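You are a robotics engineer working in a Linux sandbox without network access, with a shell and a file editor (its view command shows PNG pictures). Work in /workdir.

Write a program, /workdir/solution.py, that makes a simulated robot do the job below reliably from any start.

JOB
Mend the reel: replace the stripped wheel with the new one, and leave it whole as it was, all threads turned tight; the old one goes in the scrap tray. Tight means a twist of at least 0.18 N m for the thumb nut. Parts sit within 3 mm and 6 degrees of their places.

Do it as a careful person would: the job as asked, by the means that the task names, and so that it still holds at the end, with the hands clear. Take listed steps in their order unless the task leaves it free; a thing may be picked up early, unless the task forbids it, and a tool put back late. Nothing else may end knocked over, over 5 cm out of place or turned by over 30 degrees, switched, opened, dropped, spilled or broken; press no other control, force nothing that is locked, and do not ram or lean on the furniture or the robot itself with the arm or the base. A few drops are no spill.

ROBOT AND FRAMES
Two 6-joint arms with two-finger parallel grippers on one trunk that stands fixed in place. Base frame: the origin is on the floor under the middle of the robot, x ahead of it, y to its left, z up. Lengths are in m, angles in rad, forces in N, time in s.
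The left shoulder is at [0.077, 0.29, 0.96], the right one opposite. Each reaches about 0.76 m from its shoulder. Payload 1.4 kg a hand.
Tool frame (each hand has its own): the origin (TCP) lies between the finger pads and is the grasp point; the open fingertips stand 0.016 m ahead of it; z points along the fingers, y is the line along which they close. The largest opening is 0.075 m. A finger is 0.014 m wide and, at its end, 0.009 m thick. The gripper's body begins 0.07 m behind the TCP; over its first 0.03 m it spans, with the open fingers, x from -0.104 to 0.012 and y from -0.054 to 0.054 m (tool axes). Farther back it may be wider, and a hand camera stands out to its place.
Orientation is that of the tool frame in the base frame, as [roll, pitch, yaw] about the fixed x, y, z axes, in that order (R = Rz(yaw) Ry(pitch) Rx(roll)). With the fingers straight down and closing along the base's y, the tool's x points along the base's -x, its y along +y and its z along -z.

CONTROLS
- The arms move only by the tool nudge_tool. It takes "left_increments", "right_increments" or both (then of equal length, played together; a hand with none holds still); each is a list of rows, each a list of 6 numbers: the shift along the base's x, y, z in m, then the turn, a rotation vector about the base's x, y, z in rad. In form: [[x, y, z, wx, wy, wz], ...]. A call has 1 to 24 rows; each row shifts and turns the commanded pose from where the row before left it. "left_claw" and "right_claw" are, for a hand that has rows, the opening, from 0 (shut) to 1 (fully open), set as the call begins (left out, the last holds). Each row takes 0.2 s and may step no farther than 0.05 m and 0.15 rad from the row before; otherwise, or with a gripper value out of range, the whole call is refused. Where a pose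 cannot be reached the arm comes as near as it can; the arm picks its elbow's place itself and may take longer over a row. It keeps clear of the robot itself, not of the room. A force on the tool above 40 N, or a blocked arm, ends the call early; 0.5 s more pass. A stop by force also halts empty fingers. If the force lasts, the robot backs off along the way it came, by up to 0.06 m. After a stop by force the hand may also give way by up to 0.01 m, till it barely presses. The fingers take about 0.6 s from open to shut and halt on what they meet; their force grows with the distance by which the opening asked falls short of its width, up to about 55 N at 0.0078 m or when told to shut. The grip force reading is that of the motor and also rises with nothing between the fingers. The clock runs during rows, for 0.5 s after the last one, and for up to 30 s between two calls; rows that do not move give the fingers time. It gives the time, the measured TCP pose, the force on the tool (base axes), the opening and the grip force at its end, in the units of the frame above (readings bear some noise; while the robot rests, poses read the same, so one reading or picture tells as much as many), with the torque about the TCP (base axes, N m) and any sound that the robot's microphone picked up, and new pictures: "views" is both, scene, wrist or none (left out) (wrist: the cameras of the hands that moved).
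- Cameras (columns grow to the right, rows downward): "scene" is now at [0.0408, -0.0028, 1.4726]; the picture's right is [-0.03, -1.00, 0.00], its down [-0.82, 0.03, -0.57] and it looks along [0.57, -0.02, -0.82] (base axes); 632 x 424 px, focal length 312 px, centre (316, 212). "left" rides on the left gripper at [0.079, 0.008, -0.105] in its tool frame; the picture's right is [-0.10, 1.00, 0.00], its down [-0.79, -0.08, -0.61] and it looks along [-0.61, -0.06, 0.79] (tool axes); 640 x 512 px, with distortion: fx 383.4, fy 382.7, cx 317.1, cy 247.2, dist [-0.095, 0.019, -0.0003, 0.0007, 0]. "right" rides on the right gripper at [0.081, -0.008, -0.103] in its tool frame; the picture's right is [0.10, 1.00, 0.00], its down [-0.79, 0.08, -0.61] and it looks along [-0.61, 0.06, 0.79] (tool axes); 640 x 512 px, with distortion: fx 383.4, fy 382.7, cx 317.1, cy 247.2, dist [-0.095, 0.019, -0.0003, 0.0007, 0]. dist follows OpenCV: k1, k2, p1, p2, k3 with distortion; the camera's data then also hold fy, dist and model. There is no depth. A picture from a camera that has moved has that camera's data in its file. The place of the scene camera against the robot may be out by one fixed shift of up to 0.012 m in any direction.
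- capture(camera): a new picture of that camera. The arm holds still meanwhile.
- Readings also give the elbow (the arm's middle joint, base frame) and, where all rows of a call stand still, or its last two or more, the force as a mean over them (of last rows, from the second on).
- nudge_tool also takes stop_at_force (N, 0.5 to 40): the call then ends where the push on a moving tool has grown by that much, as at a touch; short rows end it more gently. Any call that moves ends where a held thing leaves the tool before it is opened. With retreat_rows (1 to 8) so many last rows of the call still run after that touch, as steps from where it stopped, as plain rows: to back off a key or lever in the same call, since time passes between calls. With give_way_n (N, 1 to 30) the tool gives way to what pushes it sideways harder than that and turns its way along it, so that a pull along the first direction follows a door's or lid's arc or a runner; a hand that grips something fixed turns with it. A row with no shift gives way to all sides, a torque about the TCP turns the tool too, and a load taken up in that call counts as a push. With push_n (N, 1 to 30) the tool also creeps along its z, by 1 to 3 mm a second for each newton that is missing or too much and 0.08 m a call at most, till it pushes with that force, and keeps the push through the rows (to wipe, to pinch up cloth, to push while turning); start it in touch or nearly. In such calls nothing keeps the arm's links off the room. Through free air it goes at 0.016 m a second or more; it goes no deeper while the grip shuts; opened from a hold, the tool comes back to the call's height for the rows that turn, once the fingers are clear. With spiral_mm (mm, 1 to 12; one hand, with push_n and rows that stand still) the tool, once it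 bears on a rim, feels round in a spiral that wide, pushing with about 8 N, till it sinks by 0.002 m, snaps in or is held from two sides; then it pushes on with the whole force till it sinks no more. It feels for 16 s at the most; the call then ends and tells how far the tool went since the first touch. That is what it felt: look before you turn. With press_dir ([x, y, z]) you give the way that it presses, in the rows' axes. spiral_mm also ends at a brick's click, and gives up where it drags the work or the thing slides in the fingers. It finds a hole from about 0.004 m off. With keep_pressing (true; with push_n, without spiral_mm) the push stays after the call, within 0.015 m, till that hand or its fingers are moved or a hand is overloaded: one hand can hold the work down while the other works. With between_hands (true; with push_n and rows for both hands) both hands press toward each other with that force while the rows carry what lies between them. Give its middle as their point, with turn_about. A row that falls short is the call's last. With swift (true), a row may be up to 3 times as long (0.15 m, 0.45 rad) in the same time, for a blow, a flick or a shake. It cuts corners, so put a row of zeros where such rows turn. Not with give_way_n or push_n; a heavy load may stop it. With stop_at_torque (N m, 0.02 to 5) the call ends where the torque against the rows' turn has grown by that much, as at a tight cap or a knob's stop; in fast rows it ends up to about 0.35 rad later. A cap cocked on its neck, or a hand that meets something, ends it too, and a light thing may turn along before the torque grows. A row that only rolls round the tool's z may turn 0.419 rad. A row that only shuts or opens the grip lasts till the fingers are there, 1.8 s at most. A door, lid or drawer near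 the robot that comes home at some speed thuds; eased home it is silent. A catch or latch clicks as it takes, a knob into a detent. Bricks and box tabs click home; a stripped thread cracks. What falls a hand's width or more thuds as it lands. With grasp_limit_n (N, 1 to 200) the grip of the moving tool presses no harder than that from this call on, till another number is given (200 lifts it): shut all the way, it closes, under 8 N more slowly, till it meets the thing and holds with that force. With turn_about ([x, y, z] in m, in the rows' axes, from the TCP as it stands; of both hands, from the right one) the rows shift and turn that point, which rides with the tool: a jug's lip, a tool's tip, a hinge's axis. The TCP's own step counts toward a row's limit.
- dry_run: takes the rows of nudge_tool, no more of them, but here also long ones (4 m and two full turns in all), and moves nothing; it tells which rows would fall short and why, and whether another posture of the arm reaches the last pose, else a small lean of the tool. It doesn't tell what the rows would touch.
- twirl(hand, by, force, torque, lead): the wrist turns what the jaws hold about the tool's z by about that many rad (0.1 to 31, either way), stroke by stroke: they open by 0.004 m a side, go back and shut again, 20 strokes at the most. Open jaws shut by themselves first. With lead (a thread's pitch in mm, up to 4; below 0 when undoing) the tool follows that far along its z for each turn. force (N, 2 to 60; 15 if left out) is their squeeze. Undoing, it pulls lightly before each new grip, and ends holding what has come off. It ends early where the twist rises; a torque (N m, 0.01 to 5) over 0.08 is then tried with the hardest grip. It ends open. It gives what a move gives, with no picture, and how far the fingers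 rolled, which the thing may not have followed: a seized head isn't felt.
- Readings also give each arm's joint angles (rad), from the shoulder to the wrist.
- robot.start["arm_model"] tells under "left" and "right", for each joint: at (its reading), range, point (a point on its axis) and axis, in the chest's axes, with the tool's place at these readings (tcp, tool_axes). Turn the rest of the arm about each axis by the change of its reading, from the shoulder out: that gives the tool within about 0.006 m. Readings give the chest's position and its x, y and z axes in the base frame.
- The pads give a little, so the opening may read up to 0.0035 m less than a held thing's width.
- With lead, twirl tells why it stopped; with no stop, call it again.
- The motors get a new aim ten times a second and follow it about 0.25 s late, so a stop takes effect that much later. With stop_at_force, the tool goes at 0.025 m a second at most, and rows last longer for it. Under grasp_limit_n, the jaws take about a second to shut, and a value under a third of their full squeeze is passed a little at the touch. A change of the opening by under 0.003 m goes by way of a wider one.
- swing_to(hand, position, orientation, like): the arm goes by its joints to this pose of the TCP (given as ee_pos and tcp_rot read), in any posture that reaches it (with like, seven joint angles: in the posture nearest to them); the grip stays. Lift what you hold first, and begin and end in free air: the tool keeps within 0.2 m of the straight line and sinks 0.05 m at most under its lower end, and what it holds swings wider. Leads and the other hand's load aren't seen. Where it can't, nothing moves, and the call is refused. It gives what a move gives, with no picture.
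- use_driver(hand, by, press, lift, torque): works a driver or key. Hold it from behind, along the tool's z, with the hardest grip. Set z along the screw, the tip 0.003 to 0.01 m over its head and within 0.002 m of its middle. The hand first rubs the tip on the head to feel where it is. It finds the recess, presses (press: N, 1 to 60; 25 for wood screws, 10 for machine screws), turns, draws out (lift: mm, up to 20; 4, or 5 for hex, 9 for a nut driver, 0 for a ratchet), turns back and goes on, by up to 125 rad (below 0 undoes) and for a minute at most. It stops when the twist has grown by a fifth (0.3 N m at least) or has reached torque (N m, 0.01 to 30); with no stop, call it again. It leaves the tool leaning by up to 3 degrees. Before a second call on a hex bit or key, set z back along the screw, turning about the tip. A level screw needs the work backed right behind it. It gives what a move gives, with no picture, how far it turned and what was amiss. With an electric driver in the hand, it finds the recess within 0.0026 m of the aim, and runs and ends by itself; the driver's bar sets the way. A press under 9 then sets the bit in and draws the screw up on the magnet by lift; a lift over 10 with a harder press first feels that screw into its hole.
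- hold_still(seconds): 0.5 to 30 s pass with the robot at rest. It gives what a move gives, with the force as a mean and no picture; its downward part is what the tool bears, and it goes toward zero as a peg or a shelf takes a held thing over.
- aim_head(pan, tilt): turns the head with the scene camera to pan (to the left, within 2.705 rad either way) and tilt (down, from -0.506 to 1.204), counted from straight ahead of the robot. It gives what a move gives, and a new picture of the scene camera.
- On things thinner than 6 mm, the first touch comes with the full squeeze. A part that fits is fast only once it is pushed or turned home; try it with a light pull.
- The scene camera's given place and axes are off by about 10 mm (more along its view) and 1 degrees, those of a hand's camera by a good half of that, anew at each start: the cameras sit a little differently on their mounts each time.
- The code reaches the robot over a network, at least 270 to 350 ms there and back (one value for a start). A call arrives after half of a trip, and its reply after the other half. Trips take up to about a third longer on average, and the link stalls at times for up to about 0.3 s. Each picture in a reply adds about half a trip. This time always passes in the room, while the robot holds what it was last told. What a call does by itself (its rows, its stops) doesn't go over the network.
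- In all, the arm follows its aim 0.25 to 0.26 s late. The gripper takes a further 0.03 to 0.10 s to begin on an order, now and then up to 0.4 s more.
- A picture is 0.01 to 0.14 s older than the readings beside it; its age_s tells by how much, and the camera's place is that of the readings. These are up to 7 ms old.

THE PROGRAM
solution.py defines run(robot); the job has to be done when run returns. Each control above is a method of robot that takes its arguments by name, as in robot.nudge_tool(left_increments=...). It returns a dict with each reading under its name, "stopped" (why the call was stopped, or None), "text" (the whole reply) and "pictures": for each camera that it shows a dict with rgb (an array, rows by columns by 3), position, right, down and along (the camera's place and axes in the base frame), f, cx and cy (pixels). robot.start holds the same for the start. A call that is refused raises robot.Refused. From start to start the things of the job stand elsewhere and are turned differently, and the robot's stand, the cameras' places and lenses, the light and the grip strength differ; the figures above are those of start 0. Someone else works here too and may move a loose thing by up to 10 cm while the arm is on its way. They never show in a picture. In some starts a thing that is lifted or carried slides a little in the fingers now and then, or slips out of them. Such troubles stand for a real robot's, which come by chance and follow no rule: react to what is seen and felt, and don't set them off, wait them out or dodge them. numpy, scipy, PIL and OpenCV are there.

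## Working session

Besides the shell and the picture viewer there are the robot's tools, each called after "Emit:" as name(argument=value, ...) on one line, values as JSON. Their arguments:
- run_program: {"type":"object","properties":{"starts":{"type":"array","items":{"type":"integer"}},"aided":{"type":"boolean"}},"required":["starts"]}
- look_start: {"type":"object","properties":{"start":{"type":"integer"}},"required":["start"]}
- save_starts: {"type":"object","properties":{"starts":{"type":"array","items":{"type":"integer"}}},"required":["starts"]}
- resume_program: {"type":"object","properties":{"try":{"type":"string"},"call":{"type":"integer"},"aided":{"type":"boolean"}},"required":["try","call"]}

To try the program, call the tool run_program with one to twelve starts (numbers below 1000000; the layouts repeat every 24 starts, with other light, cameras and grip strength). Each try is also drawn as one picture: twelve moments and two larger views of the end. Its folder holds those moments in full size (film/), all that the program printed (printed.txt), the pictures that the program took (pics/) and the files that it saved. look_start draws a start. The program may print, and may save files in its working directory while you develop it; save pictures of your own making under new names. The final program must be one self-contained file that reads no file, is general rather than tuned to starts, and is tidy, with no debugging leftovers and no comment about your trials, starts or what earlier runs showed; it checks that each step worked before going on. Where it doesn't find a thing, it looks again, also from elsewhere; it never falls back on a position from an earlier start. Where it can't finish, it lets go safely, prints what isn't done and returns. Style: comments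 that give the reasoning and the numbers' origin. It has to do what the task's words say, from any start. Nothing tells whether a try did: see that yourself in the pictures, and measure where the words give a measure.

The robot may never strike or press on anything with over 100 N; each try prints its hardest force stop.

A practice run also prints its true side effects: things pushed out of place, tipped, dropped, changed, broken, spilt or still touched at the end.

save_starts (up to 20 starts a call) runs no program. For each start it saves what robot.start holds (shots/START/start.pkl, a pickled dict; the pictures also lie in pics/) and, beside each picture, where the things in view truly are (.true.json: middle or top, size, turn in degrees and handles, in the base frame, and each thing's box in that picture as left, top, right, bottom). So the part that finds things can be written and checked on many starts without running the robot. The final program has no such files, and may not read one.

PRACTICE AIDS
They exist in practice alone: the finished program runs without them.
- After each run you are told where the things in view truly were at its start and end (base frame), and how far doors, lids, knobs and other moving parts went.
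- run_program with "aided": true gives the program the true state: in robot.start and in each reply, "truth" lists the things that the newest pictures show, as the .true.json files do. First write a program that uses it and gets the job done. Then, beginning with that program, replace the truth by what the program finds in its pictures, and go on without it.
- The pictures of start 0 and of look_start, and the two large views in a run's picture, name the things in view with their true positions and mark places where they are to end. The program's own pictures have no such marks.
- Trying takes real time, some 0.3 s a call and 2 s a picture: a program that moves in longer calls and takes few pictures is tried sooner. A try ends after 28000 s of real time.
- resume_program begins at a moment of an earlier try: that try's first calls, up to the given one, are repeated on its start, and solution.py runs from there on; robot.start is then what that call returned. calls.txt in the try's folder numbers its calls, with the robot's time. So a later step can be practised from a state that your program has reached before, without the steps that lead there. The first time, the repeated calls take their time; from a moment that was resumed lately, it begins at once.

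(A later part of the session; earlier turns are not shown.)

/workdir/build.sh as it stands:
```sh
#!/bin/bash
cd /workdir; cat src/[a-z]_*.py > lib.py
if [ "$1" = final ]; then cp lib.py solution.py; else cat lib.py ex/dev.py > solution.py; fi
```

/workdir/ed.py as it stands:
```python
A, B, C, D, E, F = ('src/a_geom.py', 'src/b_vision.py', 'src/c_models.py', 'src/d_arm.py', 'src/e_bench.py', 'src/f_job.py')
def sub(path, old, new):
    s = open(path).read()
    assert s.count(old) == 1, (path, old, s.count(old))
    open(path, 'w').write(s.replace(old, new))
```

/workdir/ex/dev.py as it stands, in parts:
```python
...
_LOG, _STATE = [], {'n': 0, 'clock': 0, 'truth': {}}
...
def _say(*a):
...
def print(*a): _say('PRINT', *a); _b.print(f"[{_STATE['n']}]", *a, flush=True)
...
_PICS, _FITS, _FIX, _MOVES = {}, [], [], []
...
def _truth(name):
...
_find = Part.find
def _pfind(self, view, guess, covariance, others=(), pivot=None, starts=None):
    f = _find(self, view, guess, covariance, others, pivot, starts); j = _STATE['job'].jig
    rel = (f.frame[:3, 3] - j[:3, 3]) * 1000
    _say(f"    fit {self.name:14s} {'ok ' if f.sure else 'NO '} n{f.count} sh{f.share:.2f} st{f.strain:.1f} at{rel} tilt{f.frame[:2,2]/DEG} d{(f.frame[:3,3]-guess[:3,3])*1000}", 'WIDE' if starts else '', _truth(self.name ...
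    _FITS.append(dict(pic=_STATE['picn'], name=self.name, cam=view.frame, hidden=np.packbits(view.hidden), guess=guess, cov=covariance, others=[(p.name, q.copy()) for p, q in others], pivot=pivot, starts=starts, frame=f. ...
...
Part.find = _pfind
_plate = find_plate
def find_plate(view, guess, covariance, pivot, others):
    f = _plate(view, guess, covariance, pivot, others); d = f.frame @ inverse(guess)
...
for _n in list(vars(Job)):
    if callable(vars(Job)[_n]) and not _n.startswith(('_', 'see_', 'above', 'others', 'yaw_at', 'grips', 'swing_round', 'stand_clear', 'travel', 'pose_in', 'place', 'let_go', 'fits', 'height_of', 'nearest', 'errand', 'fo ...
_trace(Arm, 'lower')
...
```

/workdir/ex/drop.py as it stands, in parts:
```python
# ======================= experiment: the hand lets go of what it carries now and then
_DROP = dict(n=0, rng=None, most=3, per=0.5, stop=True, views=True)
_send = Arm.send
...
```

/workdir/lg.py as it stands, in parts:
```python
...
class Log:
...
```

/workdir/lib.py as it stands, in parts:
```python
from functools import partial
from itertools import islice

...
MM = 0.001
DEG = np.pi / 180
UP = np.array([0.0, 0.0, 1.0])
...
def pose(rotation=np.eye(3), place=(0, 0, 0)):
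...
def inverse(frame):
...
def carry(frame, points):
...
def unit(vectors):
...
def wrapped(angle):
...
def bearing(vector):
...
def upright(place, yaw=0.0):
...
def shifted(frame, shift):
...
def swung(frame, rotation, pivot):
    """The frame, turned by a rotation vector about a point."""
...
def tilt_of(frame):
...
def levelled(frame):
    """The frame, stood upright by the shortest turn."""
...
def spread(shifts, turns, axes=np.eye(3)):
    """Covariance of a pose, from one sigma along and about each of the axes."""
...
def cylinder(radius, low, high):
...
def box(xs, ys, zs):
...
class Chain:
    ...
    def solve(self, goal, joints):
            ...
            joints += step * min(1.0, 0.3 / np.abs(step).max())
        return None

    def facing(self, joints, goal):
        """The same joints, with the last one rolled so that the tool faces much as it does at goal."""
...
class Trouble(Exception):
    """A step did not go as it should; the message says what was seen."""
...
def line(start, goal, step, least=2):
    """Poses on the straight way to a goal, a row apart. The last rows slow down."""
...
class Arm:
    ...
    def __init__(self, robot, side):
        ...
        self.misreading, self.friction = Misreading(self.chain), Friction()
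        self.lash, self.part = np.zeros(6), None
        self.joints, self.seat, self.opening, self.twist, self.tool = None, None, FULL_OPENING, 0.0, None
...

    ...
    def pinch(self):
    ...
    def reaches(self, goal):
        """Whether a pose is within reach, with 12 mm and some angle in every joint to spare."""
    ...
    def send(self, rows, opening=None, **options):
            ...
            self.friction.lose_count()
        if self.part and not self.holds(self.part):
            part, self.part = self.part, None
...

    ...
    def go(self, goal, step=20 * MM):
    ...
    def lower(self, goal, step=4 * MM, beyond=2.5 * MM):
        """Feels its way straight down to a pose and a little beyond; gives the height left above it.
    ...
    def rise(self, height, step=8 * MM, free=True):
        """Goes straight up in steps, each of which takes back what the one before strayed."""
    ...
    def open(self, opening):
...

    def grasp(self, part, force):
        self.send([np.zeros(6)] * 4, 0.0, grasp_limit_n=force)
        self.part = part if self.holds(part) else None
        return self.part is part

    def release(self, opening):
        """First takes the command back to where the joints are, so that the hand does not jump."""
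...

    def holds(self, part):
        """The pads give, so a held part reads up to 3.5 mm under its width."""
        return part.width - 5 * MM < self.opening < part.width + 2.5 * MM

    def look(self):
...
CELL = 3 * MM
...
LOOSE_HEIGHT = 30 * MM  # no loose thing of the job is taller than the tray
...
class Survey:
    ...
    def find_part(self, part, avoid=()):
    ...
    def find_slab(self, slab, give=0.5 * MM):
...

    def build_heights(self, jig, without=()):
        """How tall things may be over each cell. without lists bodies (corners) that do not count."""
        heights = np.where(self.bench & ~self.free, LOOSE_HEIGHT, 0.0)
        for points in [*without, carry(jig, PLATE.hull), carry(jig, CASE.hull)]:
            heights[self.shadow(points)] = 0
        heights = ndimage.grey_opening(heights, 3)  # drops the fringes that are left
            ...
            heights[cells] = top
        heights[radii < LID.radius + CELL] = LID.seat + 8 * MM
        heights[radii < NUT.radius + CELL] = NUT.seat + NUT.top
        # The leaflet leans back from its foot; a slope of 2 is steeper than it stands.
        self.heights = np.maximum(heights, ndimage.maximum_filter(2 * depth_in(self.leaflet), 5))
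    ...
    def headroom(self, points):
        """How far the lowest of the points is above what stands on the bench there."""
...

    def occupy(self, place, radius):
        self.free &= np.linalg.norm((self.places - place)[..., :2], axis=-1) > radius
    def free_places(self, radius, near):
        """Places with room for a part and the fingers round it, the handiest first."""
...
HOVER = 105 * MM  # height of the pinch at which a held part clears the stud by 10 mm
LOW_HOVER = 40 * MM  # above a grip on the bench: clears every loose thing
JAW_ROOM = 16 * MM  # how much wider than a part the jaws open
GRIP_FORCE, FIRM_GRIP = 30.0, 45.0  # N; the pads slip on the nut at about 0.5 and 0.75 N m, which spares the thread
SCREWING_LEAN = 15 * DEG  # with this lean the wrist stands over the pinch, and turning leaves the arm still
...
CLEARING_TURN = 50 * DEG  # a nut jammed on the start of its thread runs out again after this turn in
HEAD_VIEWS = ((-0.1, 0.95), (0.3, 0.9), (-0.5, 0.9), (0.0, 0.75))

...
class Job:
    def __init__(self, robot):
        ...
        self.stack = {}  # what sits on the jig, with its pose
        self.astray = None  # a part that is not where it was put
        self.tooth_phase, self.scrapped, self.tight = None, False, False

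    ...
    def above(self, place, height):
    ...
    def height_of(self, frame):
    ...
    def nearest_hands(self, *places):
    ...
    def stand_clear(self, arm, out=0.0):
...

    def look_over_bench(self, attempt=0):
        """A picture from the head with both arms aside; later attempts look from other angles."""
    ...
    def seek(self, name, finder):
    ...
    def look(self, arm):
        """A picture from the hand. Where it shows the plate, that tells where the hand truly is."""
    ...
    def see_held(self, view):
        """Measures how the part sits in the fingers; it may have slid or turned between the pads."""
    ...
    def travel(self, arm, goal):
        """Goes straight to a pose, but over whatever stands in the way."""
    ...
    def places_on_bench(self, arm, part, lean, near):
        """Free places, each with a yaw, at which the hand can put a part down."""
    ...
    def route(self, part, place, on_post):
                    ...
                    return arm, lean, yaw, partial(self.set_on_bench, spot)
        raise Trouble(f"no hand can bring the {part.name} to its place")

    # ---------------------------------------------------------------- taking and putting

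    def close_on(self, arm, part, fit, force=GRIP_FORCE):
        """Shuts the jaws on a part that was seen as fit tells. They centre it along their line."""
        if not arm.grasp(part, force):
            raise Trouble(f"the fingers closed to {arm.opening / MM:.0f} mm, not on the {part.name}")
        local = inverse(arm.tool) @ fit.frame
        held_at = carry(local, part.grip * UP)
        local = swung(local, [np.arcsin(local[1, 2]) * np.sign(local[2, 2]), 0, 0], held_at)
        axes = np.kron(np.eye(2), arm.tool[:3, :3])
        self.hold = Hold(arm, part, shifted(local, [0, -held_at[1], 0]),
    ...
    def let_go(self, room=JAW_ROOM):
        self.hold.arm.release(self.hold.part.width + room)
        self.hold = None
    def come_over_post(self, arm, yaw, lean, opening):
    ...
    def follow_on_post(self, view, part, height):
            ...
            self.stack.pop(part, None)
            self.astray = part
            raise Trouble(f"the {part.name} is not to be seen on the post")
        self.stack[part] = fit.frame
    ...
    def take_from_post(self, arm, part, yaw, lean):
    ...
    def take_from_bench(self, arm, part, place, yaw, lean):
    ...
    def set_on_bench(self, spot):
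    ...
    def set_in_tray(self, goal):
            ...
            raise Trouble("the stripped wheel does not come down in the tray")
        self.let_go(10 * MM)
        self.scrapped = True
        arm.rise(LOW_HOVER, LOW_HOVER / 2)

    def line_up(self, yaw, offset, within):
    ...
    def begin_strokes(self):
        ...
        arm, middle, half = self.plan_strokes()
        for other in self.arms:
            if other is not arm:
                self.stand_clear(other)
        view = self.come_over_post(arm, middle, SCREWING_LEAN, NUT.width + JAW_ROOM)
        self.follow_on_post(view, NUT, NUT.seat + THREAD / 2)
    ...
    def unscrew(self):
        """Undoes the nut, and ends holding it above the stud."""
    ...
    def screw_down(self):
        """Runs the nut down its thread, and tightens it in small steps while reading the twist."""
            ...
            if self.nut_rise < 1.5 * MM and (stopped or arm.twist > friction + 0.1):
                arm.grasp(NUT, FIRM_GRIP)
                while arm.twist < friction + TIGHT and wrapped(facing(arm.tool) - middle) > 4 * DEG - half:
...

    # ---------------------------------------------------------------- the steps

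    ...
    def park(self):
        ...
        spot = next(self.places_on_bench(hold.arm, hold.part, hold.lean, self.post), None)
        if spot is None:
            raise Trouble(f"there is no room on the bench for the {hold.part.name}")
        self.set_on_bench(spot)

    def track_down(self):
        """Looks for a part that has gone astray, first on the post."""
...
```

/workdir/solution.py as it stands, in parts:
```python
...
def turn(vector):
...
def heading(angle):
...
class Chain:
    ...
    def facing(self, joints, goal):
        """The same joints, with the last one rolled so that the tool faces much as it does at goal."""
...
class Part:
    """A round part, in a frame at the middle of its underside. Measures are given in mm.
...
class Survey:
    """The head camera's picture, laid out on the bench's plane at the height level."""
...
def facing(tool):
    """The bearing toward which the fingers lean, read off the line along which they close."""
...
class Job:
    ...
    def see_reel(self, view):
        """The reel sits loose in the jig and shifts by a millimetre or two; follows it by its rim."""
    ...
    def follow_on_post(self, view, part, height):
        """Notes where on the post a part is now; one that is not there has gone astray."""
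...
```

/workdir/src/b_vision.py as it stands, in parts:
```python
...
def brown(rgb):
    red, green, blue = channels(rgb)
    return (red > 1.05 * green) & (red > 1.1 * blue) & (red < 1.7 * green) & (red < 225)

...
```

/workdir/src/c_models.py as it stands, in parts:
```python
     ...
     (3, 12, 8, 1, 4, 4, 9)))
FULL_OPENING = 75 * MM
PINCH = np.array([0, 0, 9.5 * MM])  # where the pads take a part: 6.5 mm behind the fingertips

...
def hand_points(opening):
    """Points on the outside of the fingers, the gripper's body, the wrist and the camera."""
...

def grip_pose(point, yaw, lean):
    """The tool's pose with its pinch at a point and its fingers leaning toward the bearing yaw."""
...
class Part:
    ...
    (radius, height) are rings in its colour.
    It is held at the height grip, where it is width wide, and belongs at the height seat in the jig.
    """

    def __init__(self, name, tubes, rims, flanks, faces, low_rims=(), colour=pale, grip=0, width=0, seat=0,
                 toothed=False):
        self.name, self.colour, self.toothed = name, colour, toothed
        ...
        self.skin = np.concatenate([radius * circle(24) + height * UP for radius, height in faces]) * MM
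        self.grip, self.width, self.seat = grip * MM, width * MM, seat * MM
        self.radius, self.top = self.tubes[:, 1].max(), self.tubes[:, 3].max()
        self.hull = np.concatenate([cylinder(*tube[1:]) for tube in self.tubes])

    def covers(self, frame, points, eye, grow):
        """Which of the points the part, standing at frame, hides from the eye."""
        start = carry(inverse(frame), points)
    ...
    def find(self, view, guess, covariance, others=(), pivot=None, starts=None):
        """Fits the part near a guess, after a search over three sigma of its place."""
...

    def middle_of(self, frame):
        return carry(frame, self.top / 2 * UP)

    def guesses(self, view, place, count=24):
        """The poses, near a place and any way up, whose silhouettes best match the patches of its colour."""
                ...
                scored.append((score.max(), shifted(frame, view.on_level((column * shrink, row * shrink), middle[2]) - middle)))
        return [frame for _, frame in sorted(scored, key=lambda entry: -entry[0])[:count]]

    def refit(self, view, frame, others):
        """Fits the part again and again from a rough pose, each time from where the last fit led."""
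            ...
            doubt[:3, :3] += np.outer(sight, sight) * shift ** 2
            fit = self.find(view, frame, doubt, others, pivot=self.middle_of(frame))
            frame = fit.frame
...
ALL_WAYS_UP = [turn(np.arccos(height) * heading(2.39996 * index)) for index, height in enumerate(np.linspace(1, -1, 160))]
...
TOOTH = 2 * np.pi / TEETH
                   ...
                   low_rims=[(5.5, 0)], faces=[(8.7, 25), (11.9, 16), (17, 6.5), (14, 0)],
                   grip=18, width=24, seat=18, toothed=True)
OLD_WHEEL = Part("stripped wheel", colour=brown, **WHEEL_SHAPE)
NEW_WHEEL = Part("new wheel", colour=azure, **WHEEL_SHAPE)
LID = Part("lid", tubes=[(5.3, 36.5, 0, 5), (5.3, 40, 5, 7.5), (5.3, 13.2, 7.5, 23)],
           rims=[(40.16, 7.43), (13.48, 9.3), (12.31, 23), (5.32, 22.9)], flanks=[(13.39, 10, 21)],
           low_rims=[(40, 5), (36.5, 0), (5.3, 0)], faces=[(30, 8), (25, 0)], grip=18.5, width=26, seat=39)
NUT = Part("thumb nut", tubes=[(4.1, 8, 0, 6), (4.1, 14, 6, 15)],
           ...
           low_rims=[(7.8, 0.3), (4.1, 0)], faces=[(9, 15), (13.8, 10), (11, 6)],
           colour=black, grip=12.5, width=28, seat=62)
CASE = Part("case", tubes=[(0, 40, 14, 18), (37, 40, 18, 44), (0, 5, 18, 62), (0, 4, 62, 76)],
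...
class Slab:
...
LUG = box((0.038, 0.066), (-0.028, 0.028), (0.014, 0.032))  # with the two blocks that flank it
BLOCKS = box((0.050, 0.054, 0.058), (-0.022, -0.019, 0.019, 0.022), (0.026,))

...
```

View /workdir/tmp.png

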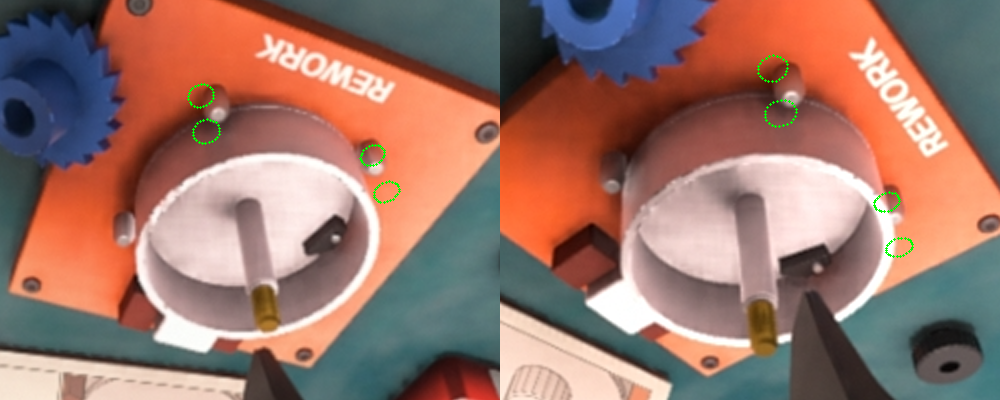

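```bash
cd /workdir && cat > e4.py <<'EOF'
from ed import *
# ---- colours
sub(B, "    return (red > 1.05 * green) & (red > 1.1 * blue) & (red < 1.7 * green) & (red < 225)",
       "    return (red > 1.05 * green) & (red > 1.2 * blue) & (red < 1.7 * green) & (red < 225)")
# ---- gripper
sub(C, '''def grip_pose(point, yaw, lean):''', '''def strikes(points, width):
    """Whether the hand, reaching in to shut on something width wide, meets any of the points (tool axes)."""
    x, y, behind = points[:, 0], np.abs(points[:, 1]), FINGERTIP - points[:, 2]
    fingers = ((behind > 0) & (x < 7 * MM) & (x > -6 * MM - 0.9 * behind) &
               (y > width / 2 + 1.5 * MM) & (y < (width + JAW_ROOM) / 2 + 5 * MM + behind / 4))
    body = (behind > 75 * MM) & (x > -0.11) & (x < 0.018) & (y < 0.065)
    camera = (behind > 100 * MM) & (x > 0) & (x < 0.105) & (y < 0.03)
    return (fingers | body | camera).any()


def backed(tool, distance):
    return shifted(tool, -distance * tool[:3, 2])


def grip_pose(point, yaw, lean):''')
sub(C, "FULL_OPENING = 75 * MM\n", "FULL_OPENING, FINGERTIP = 75 * MM, 16 * MM\nJAW_ROOM = 16 * MM  # how much wider than a part the jaws open\n")
sub(F, "JAW_ROOM = 16 * MM  # how much wider than a part the jaws open\n", "")
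# ---- parts
sub(C, '''    It is held at the height grip, where it is width wide, and belongs at the height seat in the jig.
''', '''    handles (height, least width, most width) are where it can be held, the usual one first. rests
    (tilt, leeway, in degrees) are the ways it can lie on the bench, the nearest to upright first. It
    belongs at the height seat in the jig.
''')
sub(C, '''low_rims=(), colour=pale, grip=0, width=0, seat=0,
                 toothed=False):''', '''low_rims=(), colour=pale, handles=((0, 0, 0),),
                 rests=(), seat=0, toothed=False):''')
sub(C, '''        self.grip, self.width, self.seat = grip * MM, width * MM, seat * MM
''', '''        self.handles, self.rests, self.seat = np.array(handles) * MM, np.array(rests) * DEG, seat * MM
        self.grip, _, self.width = self.handles[0]
''')
sub(C, '''        self.hull = np.concatenate([cylinder(*tube[1:]) for tube in self.tubes])
''', '''        self.hull = np.concatenate([cylinder(*tube[1:]) for tube in self.tubes])
        self.bulk = np.concatenate([cylinder(radius, low, high) for inner, outer, low, high in self.tubes
                                    for radius in np.linspace(outer, inner, 6)])
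''')
sub(C, "grip=18, width=24, seat=18, toothed=True)", "handles=[(18, 24, 24), (3.3, 42, 51)], rests=[(0, 50), (124, 12)], seat=18, toothed=True)")
sub(C, "grip=18.5, width=26, seat=39)", "\n           handles=[(18.5, 26, 26)], rests=[(0, 50)], seat=39)")
sub(C, "colour=black, grip=12.5, width=28, seat=62)", "colour=black, handles=[(12.5, 28, 28), (10, 28, 28)], rests=[(0, 25), (92, 12)], seat=62)")
sub(C, '''        return [frame for _, frame in sorted(scored, key=lambda entry: -entry[0])[:count]]
''', '''        upright_ones = scored[::len(ALL_WAYS_UP)]
        return [frame for _, frame in upright_ones + sorted(scored, key=lambda entry: -entry[0])[:count]]
''')
sub(C, "place, count=24)", "place, count=20)")
sub(C, '''    def middle_of(self, frame):''', '''    def fits_round(self, view, place, known=()):
        """The fits of a part that lies any way up near a place, or at one of the known poses; best first."""
        fits = [self.refit(view, frame) for frame in [*known, *self.guesses(view, place)]]
        return sorted((fit for fit in fits if fit.sure), key=lambda fit: -fit.count * fit.share)

    def middle_of(self, frame):''')
sub(C, "def refit(self, view, frame, others):", "def refit(self, view, frame):")
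sub(C, "fit = self.find(view, frame, doubt, others, pivot=self.middle_of(frame))", "fit = self.find(view, frame, doubt, pivot=self.middle_of(frame))")
sub(C, "BLOCKS = box(", "PEG_REACH, PEG_TOP = 49 * MM, 26 * MM  # the pegs that stand round the case\nBLOCKS = box(")
# ---- arm
sub(D, "self.lash, self.part = np.zeros(6), None", "self.lash, self.part, self.handle = np.zeros(6), None, None")
sub(D, "if self.part and not self.holds(self.part):", "if self.part and not self.holds():")
sub(D, '''    def grasp(self, part, force):
        self.send([np.zeros(6)] * 4, 0.0, grasp_limit_n=force)
        self.part = part if self.holds(part) else None
''', '''    def squeeze(self, force):
        self.send([np.zeros(6)] * 4, 0.0, grasp_limit_n=force)

    def grasp(self, part, handle, force):
        self.handle = handle
        self.squeeze(force)
        self.part = part if self.holds() else None
''')
sub(D, '''    def holds(self, part):''', '''    def holds(self):''')
sub(D, "return part.width - 5 * MM < self.opening < part.width + 2.5 * MM", "return self.handle[1] - 5 * MM < self.opening < self.handle[2] + 2.5 * MM")
# ---- survey
sub(E, '''    def build_heights(self, jig, without=()):
        """How tall things may be over each cell. without lists bodies (corners) that do not count."""
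        heights = np.where(self.bench & ~self.free, LOOSE_HEIGHT, 0.0)
        for points in [*without, carry(jig, PLATE.hull), carry(jig, CASE.hull)]:
''', '''    def build_heights(self, jig, without=(), parts=(CASE, LID, NUT), tray=None):
        """How tall things may be over each cell, with parts on the jig, but without some bodies (corners)."""
        heights = np.where(self.bench & ~self.free, LOOSE_HEIGHT, 0.0)
        known = [] if tray is None else [carry(tray, TRAY.hull)]
        for points in [*without, *known, carry(jig, PLATE.hull), carry(jig, CASE.hull)]:
''')
sub(E, '''        heights[radii < LID.radius + CELL] = LID.seat + 8 * MM
        heights[radii < NUT.radius + CELL] = NUT.seat + NUT.top
''', '''        for inner, outer, top in [(CASE.radius, PEG_REACH, PEG_TOP)] + [
                (inner, outer, part.seat + high) for part in parts for inner, outer, _, high in part.tubes]:
            heights = np.maximum(heights, top * ((radii > inner - CELL) & (radii < outer + CELL)))
        if tray is not None:
            out = np.abs(carry(inverse(tray), self.places)[..., :2]).max(-1)
            heights = np.select([out < TRAY_INSIDE - CELL, out < TRAY.xs[1] + CELL], [TRAY_FLOOR, TRAY.top], heights)
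''')
sub(E, '''    def occupy(self, place, radius):''', '''    def tops_round(self, place):
        """Points on the bench and on top of what stands on it, as far from a place as the hand extends."""
        near = np.linalg.norm((self.places - place)[..., :2], axis=-1) < 0.2
        return self.places[near] + self.heights[near][:, None] * UP

    def occupy(self, place, radius):''')
# ---- job
sub(F, '''    def close_on(self, arm, part, fit, force=GRIP_FORCE):
        """Shuts the jaws on a part that was seen as fit tells. They centre it along their line."""
        if not arm.grasp(part, force):''', '''    def close_on(self, arm, part, fit, force=GRIP_FORCE, handle=0):
        """Shuts the jaws on a part that was seen as fit tells. They centre it and square it to their line."""
        if not arm.grasp(part, part.handles[handle], force):''')
sub(F, '''        held_at = carry(local, part.grip * UP)
        local = swung(local, [np.arcsin(local[1, 2]) * np.sign(local[2, 2]), 0, 0], held_at)
''', '''        held_at = carry(local, arm.handle[0] * UP)
        local = swung(local, np.cross(local[:3, 2], unit(local[:3, 2] * [1, 0, 1])), held_at)
''')
sub(F, "self.hold.arm.release(self.hold.part.width + room)", "self.hold.arm.release(self.hold.arm.handle[2] + room)")
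sub(F, "arm.grasp(NUT, FIRM_GRIP)", "arm.squeeze(FIRM_GRIP)")
sub(F, '''        for other in self.arms:
            if other is not arm:
                self.stand_clear(other)
        view = self.come_over_post(arm, middle''', '''        self.make_way_for(arm)
        view = self.come_over_post(arm, middle''')
sub(F, '''    def look_over_bench(self, attempt=0):''', '''    def make_way_for(self, arm):
        for other in self.arms:
            if other is not arm:
                self.stand_clear(other)

    def look_over_bench(self, attempt=0):''')
s = open(F).read()
a = s.index("    # ---------------------------------------------------------------- the steps")
s = s[:a] + '''    # ---------------------------------------------------------------- parts gone astray

    def look_at(self, point, distance, swing):
        """A picture from a hand whose fingers point at something from this far; None if out of reach."""
        for lean, arm, turned in product(np.array([10, 25, 40]) * DEG, self.nearest_hands(point), (swing, 0)):
            goal = backed(grip_pose(point, bearing(point - arm.shoulder) + turned, lean), distance)
            if arm.reaches(goal) and self.survey.headroom(carry(goal, hand_points(FULL_OPENING))) > 10 * MM:
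                self.make_way_for(arm)
                self.travel(arm, goal)
                arm.open(FULL_OPENING)
                return self.look(arm)
        return None

    def locate(self, part, place):
        """The pose of a part that lies any way up near a place, borne out from two sides; else None."""
        fits = []
        for distance, swing in ((0.13, -0.25), (0.09, 0.25)):
            point = part.middle_of(fits[0].frame) if fits else self.above(place, 30 * MM)
            view = self.look_at(point, distance, swing)
            fits = view and part.fits_round(view, self.above(point, 0), [fit.frame for fit in fits[:5]])
            if not fits:
                return None
        return fits[0].frame if fits[0].share > 0.55 else None

    def likely_places(self, part, last):
        """Where the head sees its colour, where it was last, the post and the tray; then from other angles."""
        tried = []
        for attempt in range(len(HEAD_VIEWS)):
            self.look_over_bench(attempt)
            self.tray = self.survey.find_slab(TRAY)
            spot = self.survey.find_part(part, [(place, 0.05) for place in [self.post, *tried]])
            for place in (spot, last, self.post, None if self.tray is None else self.tray[:3, 3]):
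                if place is not None and all(np.linalg.norm((place - other)[:2]) > 0.04 for other in tried):
                    tried.append(place)
                    yield place

    def lies_in_tray(self, frame):
        if self.tray is None:
            return False
        points = carry(inverse(self.tray) @ frame, OLD_WHEEL.hull)
        return np.abs(points[:, :2]).max() < TRAY.xs[1] + 3 * MM and points[:, 2].min() < TRAY.top / 2

    def track_down(self):
        """Finds a part that has gone astray, and brings it to where the usual steps can take it from."""
        part, last = self.astray
        frames = (self.locate(part, place) for place in self.likely_places(part, last))
        frame = next((frame for frame in frames if frame is not None), None)
        if frame is None:
            raise Trouble(f"the {part.name} is not to be found")
        place, height, stands = frame[:3, 3], self.height_of(frame), tilt_of(frame) < 7 * DEG
        self.survey.build_heights(self.jig, [carry(frame, 1.15 * part.hull)])
        if stands and np.linalg.norm((place - self.post)[:2]) < 5 * MM and height < STUD_TOP - 2.5 * MM:
            self.stack[part] = pose(levelled(frame)[:3, :3], self.above(self.post, height))
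        elif part is OLD_WHEEL and self.lies_in_tray(frame):
            self.scrapped = True
        elif stands and height < 7 * MM and self.route(part, self.above(place, 0), False):
            self.found = part, self.above(place, 0)
        else:
            return self.salvage(part, frame)
        self.astray = None

    def odd_grips(self, part, frame):
        """The ways to take a part as it lies, each with the lean that will stand it most nearly upright."""
        self.survey.build_heights(self.jig, [carry(frame, 1.15 * part.hull)], self.stack, self.tray)
        obstacles = np.r_[self.survey.tops_round(frame[:3, 3]), carry(frame, part.bulk)]
        plans = []
        for handle, yaw, lean in product(range(len(part.handles)), np.arange(0, 360, 10) * DEG, ODD_LEANS):
            height, _, width = part.handles[handle]
            local = inverse(grip_pose(np.zeros(3), yaw, lean)) @ frame
            if abs(local[1, 2]) > np.sin(7 * DEG):  # the jaws have to close square to its axis
                continue
            tilts = np.abs(wrapped(np.arctan2(-local[0, 2], -local[2, 2]) - ODD_LEANS))
            for stage, (rest, leeway) in enumerate(part.rests):
                off = np.abs(tilts - rest)
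                if off.min() < leeway and (rest == 0 or rest + leeway < tilt_of(frame) - 10 * DEG):
                    cost = 10 * stage + 3 * off.min() / leeway + abs(lean - 10 * DEG) + 3 * abs(local[1, 2]) + handle / 2
                    plans.append((cost, handle, yaw, lean, ODD_LEANS[off.argmin()]))
                    break
        for _, handle, yaw, lean, last_lean in sorted(plans):
            height, _, width = part.handles[handle]
            # Held a little high, a low part keeps the fingertips off the bench.
            tools = (grip_pose(carry(frame, height * UP) + lift * UP, yaw, lean) for lift in (0, 2.5 * MM, 5 * MM))
            tool = next((tool for tool in tools if not strikes(carry(inverse(tool), obstacles), width)), None)
            for arm in self.nearest_hands(frame[:3, 3]) if tool is not None else ():
                if all(arm.reaches(goal) for goal in (tool, backed(tool, 60 * MM), shifted(tool, 60 * MM * UP))):
                    yield arm, handle, tool, last_lean

    def odd_setting(self, arm, part, local, lean):
        """A tool pose with this lean that sets a part, held at local, down on a free place; None if none."""
        places = self.survey.free_places(part.radius + 10 * MM, self.above([0.38, arm.shoulder[1] / 2], 0))
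        for place, swing in product(places[:60:4], np.array([0, 40, -40, 75, -75, 105, -105]) * DEG):
            tool = grip_pose(place, bearing(place - arm.shoulder) + swing, lean)
            tool = shifted(tool, (place[2] - carry(tool @ local, part.hull)[:, 2].min()) * UP)
            if self.survey.headroom(carry(tool, hand_points(part.width + JAW_ROOM))) > -1 * MM and \\
                    arm.reaches(tool) and arm.reaches(shifted(tool, LOW_HOVER * UP)):
                return tool
        return None

    def salvage(self, part, frame):
        """Takes a part however it lies, and sets it down in the open, as near upright as the wrist allows."""
        for arm, handle, tool, lean in islice(self.odd_grips(part, frame), 30):
            if self.odd_setting(arm, part, inverse(tool) @ frame, lean) is not None:
                break
        else:
            raise Trouble(f"the {part.name} lies so that no hand can take it")
        self.make_way_for(arm)
        height, _, width = part.handles[handle]
        self.travel(arm, shifted(backed(tool, 60 * MM), 40 * MM * UP))
        for distance in (60 * MM, 25 * MM, 8 * MM):
            if distance == 25 * MM:
                arm.open(width + JAW_ROOM)
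            arm.go(backed(tool, distance), 8 * MM)
            fit = part.refit(self.look(arm), frame)
            if not fit.sure:
                raise Trouble(f"the {part.name} is not where it was")
            tool, frame = shifted(tool, carry(fit.frame, height * UP) - carry(frame, height * UP)), fit.frame
        arm.run(line(arm.tool, tool, 4 * MM), free=False)
        self.close_on(arm, part, fit, handle=handle)
        hold = self.hold
        near_post = np.linalg.norm((frame[:3, 3] - self.post)[:2]) < 0.1
        lowest = carry(frame, part.hull)[:, 2].min() - self.jig[2, 3]
        arm.rise(max((STUD_TOP + 10 * MM if near_post else LOW_HOVER) - lowest, 15 * MM), 12 * MM)
        self.see_held(self.look(arm))
        goal = self.odd_setting(arm, part, hold.local, lean)
        if goal is None:
            raise Trouble(f"there is no room on the bench for the {part.name}")
        # By way of the wrist's middle position, as the shortest turn may lead past its end stop.
        midway = (arm.pinch + carry(goal, PINCH)) / 2
        self.travel(arm, grip_pose(self.above(midway, HOVER), bearing(midway - arm.shoulder), lean.clip(0, 20 * DEG)))
        self.travel(arm, shifted(goal, LOW_HOVER * UP))
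        self.see_held(self.look(arm))
        goal = shifted(goal, (self.jig[2, 3] - carry(goal @ hold.local, part.hull)[:, 2].min()) * UP)
        arm.go(shifted(goal, 6 * MM * UP), 10 * MM)
        arm.lower(goal, beyond=6 * MM)
        self.astray = part, hold.frame[:3, 3]
        self.let_go()
        arm.go(backed(arm.tool, 25 * MM), 8 * MM)
        arm.rise(LOW_HOVER, LOW_HOVER)

    # ---------------------------------------------------------------- the steps

    def move(self, part):
        """Brings a part from wherever it is to where it is wanted next."""
        if part is OLD_WHEEL:
            self.tray = self.seek("scrap tray", lambda: self.survey.find_slab(TRAY))
        else:
            self.look_over_bench()
        on_post = part in self.stack
        if on_post and part is NUT:
            self.unscrew()
            return self.park()
        if on_post:
            place = self.stack[part][:3, 3]
        else:
            place = self.found[1] if self.found[0] is part else self.survey.find_part(part, [(self.post, 0.06)])
            self.found, self.astray = (None, None), (part, place)  # until it is in the hand
            if place is None:
                raise Trouble(f"the {part.name} is not to be seen on the bench")
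            self.survey.build_heights(self.jig, [carry(upright(place), part.hull * [1.15, 1.15, 1])])
        route = self.route(part, place, on_post)
        if route is None:
            raise Trouble(f"no hand can bring the {part.name} to its place")
        arm, lean, yaw, errand = route
        if on_post:
            self.take_from_post(arm, part, yaw, lean)
        else:
            self.take_from_bench(arm, part, place, yaw, lean)
            self.astray = None
        errand()

    def park(self):
        """Puts down what the hand holds, and tilts it no more than it must."""
        hold = self.hold
        spot = next(self.places_on_bench(hold.arm, hold.part, hold.lean, self.post), None)
        if spot is not None:
            return self.set_on_bench(spot)
        goal = self.odd_setting(hold.arm, hold.part, hold.local, hold.lean.clip(ODD_LEANS[0], ODD_LEANS[-1]))
        if goal is None:
            raise Trouble(f"there is no room on the bench for the {hold.part.name}")
        self.set_down_oddly(goal)

    def back_off(self):
        """After a trouble: notes a part that has left the hand, and lifts the hands out of harm's way."""
        hold = self.hold
        if hold and (hold.part in self.stack or not hold.arm.holds()):
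            self.astray = hold.part, hold.frame[:3, 3]
            self.stack.pop(hold.part, None)
            self.let_go()
        for arm in self.arms:
            if not self.hold and arm.opening < 30 * MM:
                arm.release(44 * MM)
            near_post = np.linalg.norm((arm.pinch - self.post)[:2]) < 0.07
            short = self.jig[2, 3] + (HOVER if near_post else LOW_HOVER + LID.grip) - arm.pinch[2]
            if short > 5 * MM:
                arm.rise(short, 12 * MM)

    def next_step(self):
        top = max(self.stack, key=lambda part: part.seat)
        perched = self.height_of(self.stack[top]) - top.seat > (THREAD + 2 * MM if top is NUT else 1.5 * MM)
        if self.hold:
            self.park()
        elif self.astray:
            self.track_down()
        elif OLD_WHEEL in self.stack or perched:
            self.move(top)
        elif not self.scrapped:
            self.move(OLD_WHEEL)
        elif top is not NUT:
            self.move({CASE: NEW_WHEEL, NEW_WHEEL: LID, LID: NUT}[top])
        else:
            self.screw_down()

    def attempt(self, *steps):
        """Takes steps until one goes wrong, and tells whether all went well."""
        try:
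            for step in steps:
                step()
        except (Trouble, self.robot.Refused) as trouble:
            print(f"Trouble: {trouble}.")
            return False
        return True

    def mend(self):
        troubles, all_well = 0, True
        if not self.attempt(self.find_reel):
            return
        for _ in range(60):  # eight steps do the job; the rest is for what goes wrong
            if self.tight or troubles > 15:
                break
            all_well = self.attempt(*(() if all_well else (self.back_off,)), self.next_step)
            troubles += not all_well

    def wind_up(self):
        """Leaves the hands empty and clear, and tells what is not done."""
        if self.stack and not self.tight:
            self.attempt(self.back_off)
        if self.hold and not self.attempt(self.park) and self.hold:
            # With no place to go to, it is eased down onto whatever lies below.
            arm = self.hold.arm
            self.attempt(lambda: arm.lower(shifted(arm.tool, -self.height_of(self.hold.frame) * UP)))
            self.attempt(self.let_go, self.back_off)
        for arm in self.arms:
            self.attempt(partial(self.stand_clear, arm))
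        fitted = NEW_WHEEL in self.stack
        undone = [step for step, done in (("scrapping the stripped wheel", self.scrapped),
                                          ("fitting the new wheel", fitted),
                                          ("closing the lid over it", fitted and LID in self.stack),
                                          ("tightening the thumb nut", self.tight)) if not done]
        print("Not done: " + ", ".join(undone) + "." if undone else "The reel is mended.")


def run(robot):
    job = Job(robot)
    job.mend()
    job.wind_up()
'''
open(F, 'w').write(s)
sub(F, '''        goal = self.odd_setting(arm, part, hold.local, lean)
        if goal is None:
            raise Trouble(f"there is no room on the bench for the {part.name}")
        # By way''', '''        self.set_down_oddly(lean)

    def set_down_oddly(self, lean):
        """Puts the held part down with the tool at this lean; how it has come to lie is seen afterwards."""
        hold = self.hold
        arm, part = hold.arm, hold.part
        goal = self.odd_setting(arm, part, hold.local, lean)
        if goal is None:
            raise Trouble(f"there is no room on the bench for the {part.name}")
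        # By way''')
sub(F, '''        self.close_on(arm, part, fit, handle=handle)
        hold = self.hold
''', '''        self.close_on(arm, part, fit, handle=handle)
''')
sub(F, '''        """Puts down what the hand holds, and tilts it no more than it must."""
''', '')
sub(F, '''        if spot is not None:
            return self.set_on_bench(spot)
        goal = self.odd_setting(hold.arm, hold.part, hold.local, hold.lean.clip(ODD_LEANS[0], ODD_LEANS[-1]))
        if goal is None:
            raise Trouble(f"there is no room on the bench for the {hold.part.name}")
        self.set_down_oddly(goal)
''', '''        if spot is None:
            self.set_down_oddly(hold.lean.clip(ODD_LEANS[0], ODD_LEANS[-1]))
        else:
            self.set_on_bench(spot)
''')
sub(F, '''        raise Trouble(f"no hand can bring the {part.name} to its place")

    # ---------------------------------------------------------------- taking''', '''        return None

    # ---------------------------------------------------------------- taking''')
sub(F, "            self.astray = part\n            raise Trouble(f\"the {part.name} is not to be seen on the post\")", "            self.astray = part, self.post\n            raise Trouble(f\"the {part.name} is not to be seen on the post\")")
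sub(F, "        self.astray = None  # a part that is not where it was put\n", "        self.astray = None  # a part that is not where it should be, and where it was last\n        self.found = None, None  # such a part and its place, once it is seen to stand on the bench\n")
sub(F, "HEAD_VIEWS = ", "ODD_LEANS = np.arange(-36, 43, 6) * DEG  # leaning farther, the gripper's body or its camera meets the bench\nHEAD_VIEWS = ")
sub(A, "from itertools import islice", "from itertools import islice, product")
# the wheel is seen in the tray before it counts as scrapped
sub(F, '''        self.let_go(10 * MM)
        self.scrapped = True
        arm.rise(LOW_HOVER, LOW_HOVER / 2)
''', '''        self.tray, place = fit.frame, hold.frame[:3, 3]
        self.astray = OLD_WHEEL, place  # until it is seen to lie there
        self.let_go(10 * MM)
        arm.rise(LOW_HOVER, LOW_HOVER / 2)
        fit = OLD_WHEEL.find(self.look(arm), upright(self.above(place, TRAY_FLOOR)),
                             spread([3 * MM, 3 * MM, 2 * MM], [2 * DEG, 2 * DEG, TOOTH]))
        if fit.sure and self.lies_in_tray(fit.frame):
            self.scrapped, self.astray = True, None
''')
EOF
python e4.py && sh build.sh && python -c "import lib" && grep -n "holds(" src/*.py
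```

```text
src/d_arm.py:185:        if self.part and not self.holds():
src/d_arm.py:280:        self.part = part if self.holds() else None
src/d_arm.py:289:    def holds(self):
src/f_job.py:724:        if hold and (hold.part in self.stack or not hold.arm.holds()):
```

```bash
cd /workdir && cat > e5.py <<'EOF'
from ed import *
sub(F, '''            self.tray = self.survey.find_slab(TRAY)
            spot''', '''            tray = self.survey.find_slab(TRAY)
            self.tray = self.tray if tray is None else tray
            spot''')
sub(F, "self.post, None if self.tray is None else self.tray[:3, 3]):", "self.post, None if tray is None else tray[:3, 3]):")
sub(F, '''        """The pose of a part that lies any way up near a place, borne out from two sides; else None."""''',
 '''        """The pose of a part that lies any way up near a place, seen from two sides, and the last view."""''')
sub(F, "return fits[0].frame if fits[0].share > 0.55 else None", "return (fits[0].frame, view) if fits[0].share > 0.55 else None")
sub(F, '''        frames = (self.locate(part, place) for place in self.likely_places(part, last))
        frame = next((frame for frame in frames if frame is not None), None)
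''', '''        sightings = (self.locate(part, place) for place in self.likely_places(part, last))
        frame, view = next(filter(None, sightings), (None, None))
''')
sub(F, '''            self.stack[part] = pose(levelled(frame)[:3, :3], self.above(self.post, height))
''', '''            self.stack[part] = pose(levelled(frame)[:3, :3], self.above(self.post, height))
            self.see_reel(view)
            self.follow_on_post(view, part, height)
''')
G='ex/dev.py'
sub(G, "    f = _find(self, view, guess, covariance, others, pivot, starts); j = _STATE['job'].jig\n", "    f = _find(self, view, guess, covariance, others, pivot, starts); j = _STATE['job'].jig\n    if _STATE.get('quiet'): return f\n")
sub(G, "_plate = find_plate\n", '''_round = Part.fits_round
def _pround(self, view, place, known=()):
    _STATE['quiet'] = True; r = _round(self, view, place, known); _STATE['quiet'] = False; j = _STATE['job'].jig
    _say(f"    round {self.name}", [f"n{f.count} sh{f.share:.2f} t{tilt_of(f.frame)/DEG:.0f} {(self.middle_of(f.frame)-j[:3,3])*1000}" for f in r[:1] + [f for f in r if f.frame[:3,2] @ r[0].frame[:3,2] < 0.9][:1]], _truth(self.name))
    _FITS.append(dict(pic=_STATE['picn'], name='lost', part=self.name, cam=view.frame, hidden=np.packbits(view.hidden), place=place, known=known, frame=r[0].frame if r else None, truth=dict(_STATE['truth']), jig=j))
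    return r
Part.fits_round = _pround
_plate = find_plate
''')
sub(G, "'close_on', 'next_step'))", "'close_on', 'next_step', 'attempt', 'odd_setting', 'make_way', 'lies_in', 'likely', 'odd_grips'))")
sub('ex/drop.py', "stop=True, views=True", "stop=True, views=False")
sub('ex/drop.py', "most=3, per=0.5", "most=4, per=0.45")
EOF
python e5.py; sh build.sh; cat ex/drop.py >> solution.py; python -c "import solution" && cat > t22.py <<'EOF'
# offline check of the salvage planner with a made-up pose in a logged scene
import time, itertools
from lg import *
L=Log('025_start1007')
class R: start=L.start; Refused=KeyError
job=Job(R); f=[f for f in L.fits if f['name']=='lost'][0]; job.jig=f['jig']
n=[p for p in sorted(L.pics) if L.pics[p]['rgb'] is not None and L.log[p-1][0]=='aim_head'][1]
p=dict(L.pics[n]); p['rgb']=cv2.imdecode(p['rgb'],-1)
job.survey=Survey(p,job.jig[2,3]); job.tray=job.survey.find_slab(TRAY)
job.stack={CASE:job.jig.copy()}
def lying(part,xy,tilt,az,floor=0):
    fr=pose(turn(tilt*DEG*heading(np.array(az*DEG+np.pi/2))),[*xy,0]); return shifted(fr,(job.jig[2,3]+floor-carry(fr,part.hull)[:,2].min())*UP)
post=job.jig[:2,3]
for part,xy,tilt,floor in [(NUT,(0.40,0.0),180,0),(NUT,(0.40,0.0),90,0),(NUT,(0.55,0.2),90,0),(NEW_WHEEL,(0.4,0.0),124,0),(NEW_WHEEL,(0.4,0.0),180,0),(NUT,post+[0.02,0.01],180,0.018),(NUT,job.tray[:2,3],0,0.004),(LID,post+[-0.008,-0.013],67,0.024)]:
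  for az in ((0,45,90,135,180,225,270,315) if 0<tilt<180 and part is not LID else (225,)):
    fr=lying(part,xy,tilt,az,floor); t=time.process_time(); out='NONE'
    for arm,handle,tool,lean in itertools.islice(job.odd_grips(part,fr),30):
        g=job.odd_setting(arm,part,inverse(tool)@fr,lean)
        if g is not None:
            out=f"{arm.side} h{handle} yaw{wrapped(facing(tool))/DEG:.0f} lean{np.arcsin(tool[:3,2]@heading(facing(tool)))/DEG:.0f} -> {lean/DEG:.0f} yaw{wrapped(facing(g))/DEG:.0f} tilt {tilt_of(g@inverse(tool)@fr)/DEG:.0f} at {g[:2,3]}"; break
    print(part.name,np.round(xy,2),tilt,az,out,f'{time.process_time()-t:.1f}s',flush=True)
EOF
python t22.py
```

```text
thumb nut [0.4 0. ] 180 225 right h1 yaw0 lean42 -> -36 yaw116 tilt 102 at [ 0.36 -0.03] 0.6s
thumb nut [0.4 0. ] 90 0 NONE 0.9s
thumb nut [0.4 0. ] 90 45 left h0 yaw-130 lean42 -> -36 yaw50 tilt 13 at [0.38 0.16] 0.4s
thumb nut [0.4 0. ] 90 90 left h0 yaw-90 lean42 -> -36 yaw50 tilt 12 at [0.38 0.16] 0.4s
thumb nut [0.4 0. ] 90 135 right h0 yaw-40 lean42 -> -36 yaw116 tilt 13 at [ 0.36 -0.03] 0.3s
thumb nut [0.4 0. ] 90 180 right h0 yaw0 lean42 -> -36 yaw116 tilt 12 at [ 0.36 -0.03] 0.3s
thumb nut [0.4 0. ] 90 225 right h0 yaw40 lean42 -> -36 yaw116 tilt 13 at [ 0.36 -0.03] 0.3s
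thumb nut [0.4 0. ] 90 270 right h0 yaw90 lean30 -> -36 yaw116 tilt 24 at [ 0.36 -0.03] 0.4s
thumb nut [0.4 0. ] 90 315 right h1 yaw130 lean42 -> -36 yaw116 tilt 13 at [ 0.36 -0.03] 0.4s
thumb nut [0.55 0.2 ] 90 0 NONE 1.4s
thumb nut [0.55 0.2 ] 90 45 NONE 3.2s
thumb nut [0.55 0.2 ] 90 90 left h0 yaw-90 lean42 -> -36 yaw50 tilt 12 at [0.38 0.16] 0.4s
thumb nut [0.55 0.2 ] 90 135 left h0 yaw-40 lean42 -> -36 yaw50 tilt 13 at [0.38 0.16] 0.4s
thumb nut [0.55 0.2 ] 90 180 left h0 yaw0 lean42 -> -36 yaw50 tilt 12 at [0.38 0.16] 0.4s
thumb nut [0.55 0.2 ] 90 225 left h0 yaw40 lean42 -> -36 yaw50 tilt 13 at [0.38 0.16] 0.4s
thumb nut [0.55 0.2 ] 90 270 NONE 1.2s
thumb nut [0.55 0.2 ] 90 315 NONE 2.2s
new wheel [0.4 0. ] 124 0 NONE 0.4s
new wheel [0.4 0. ] 124 45 left h1 yaw-130 lean42 -> -36 yaw49 tilt 46 at [0.39 0.14] 0.4s
new wheel [0.4 0. ] 124 90 left h1 yaw-90 lean42 -> -36 yaw49 tilt 46 at [0.39 0.14] 0.4s
new wheel [0.4 0. ] 124 135 right h0 yaw140 lean-36 -> 42 yaw41 tilt 46 at [ 0.37 -0.03] 0.3s
new wheel [0.4 0. ] 124 180 right h1 yaw0 lean42 -> -36 yaw116 tilt 46 at [ 0.37 -0.02] 0.4s
new wheel [0.4 0. ] 124 225 right h1 yaw40 lean42 -> -36 yaw116 tilt 46 at [ 0.37 -0.02] 0.5s
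new wheel [0.4 0. ] 124 270 NONE 0.2s
new wheel [0.4 0. ] 124 315 right h1 yaw130 lean42 -> -36 yaw116 tilt 46 at [ 0.37 -0.02] 0.4s
new wheel [0.4 0. ] 180 225 right h1 yaw0 lean18 -> -36 yaw116 tilt 126 at [ 0.37 -0.02] 1.6s
thumb nut [ 0.46 -0.16] 180 225 NONE 0.7s
thumb nut [0.55 0.01] 0 225 left h0 yaw-50 lean24 -> 24 yaw-25 tilt 0 at [0.37 0.15] 15.8s
lid [ 0.43 -0.18] 67 225 right h0 yaw40 lean30 -> -36 yaw146 tilt 5 at [ 0.38 -0.01] 0.3s
```

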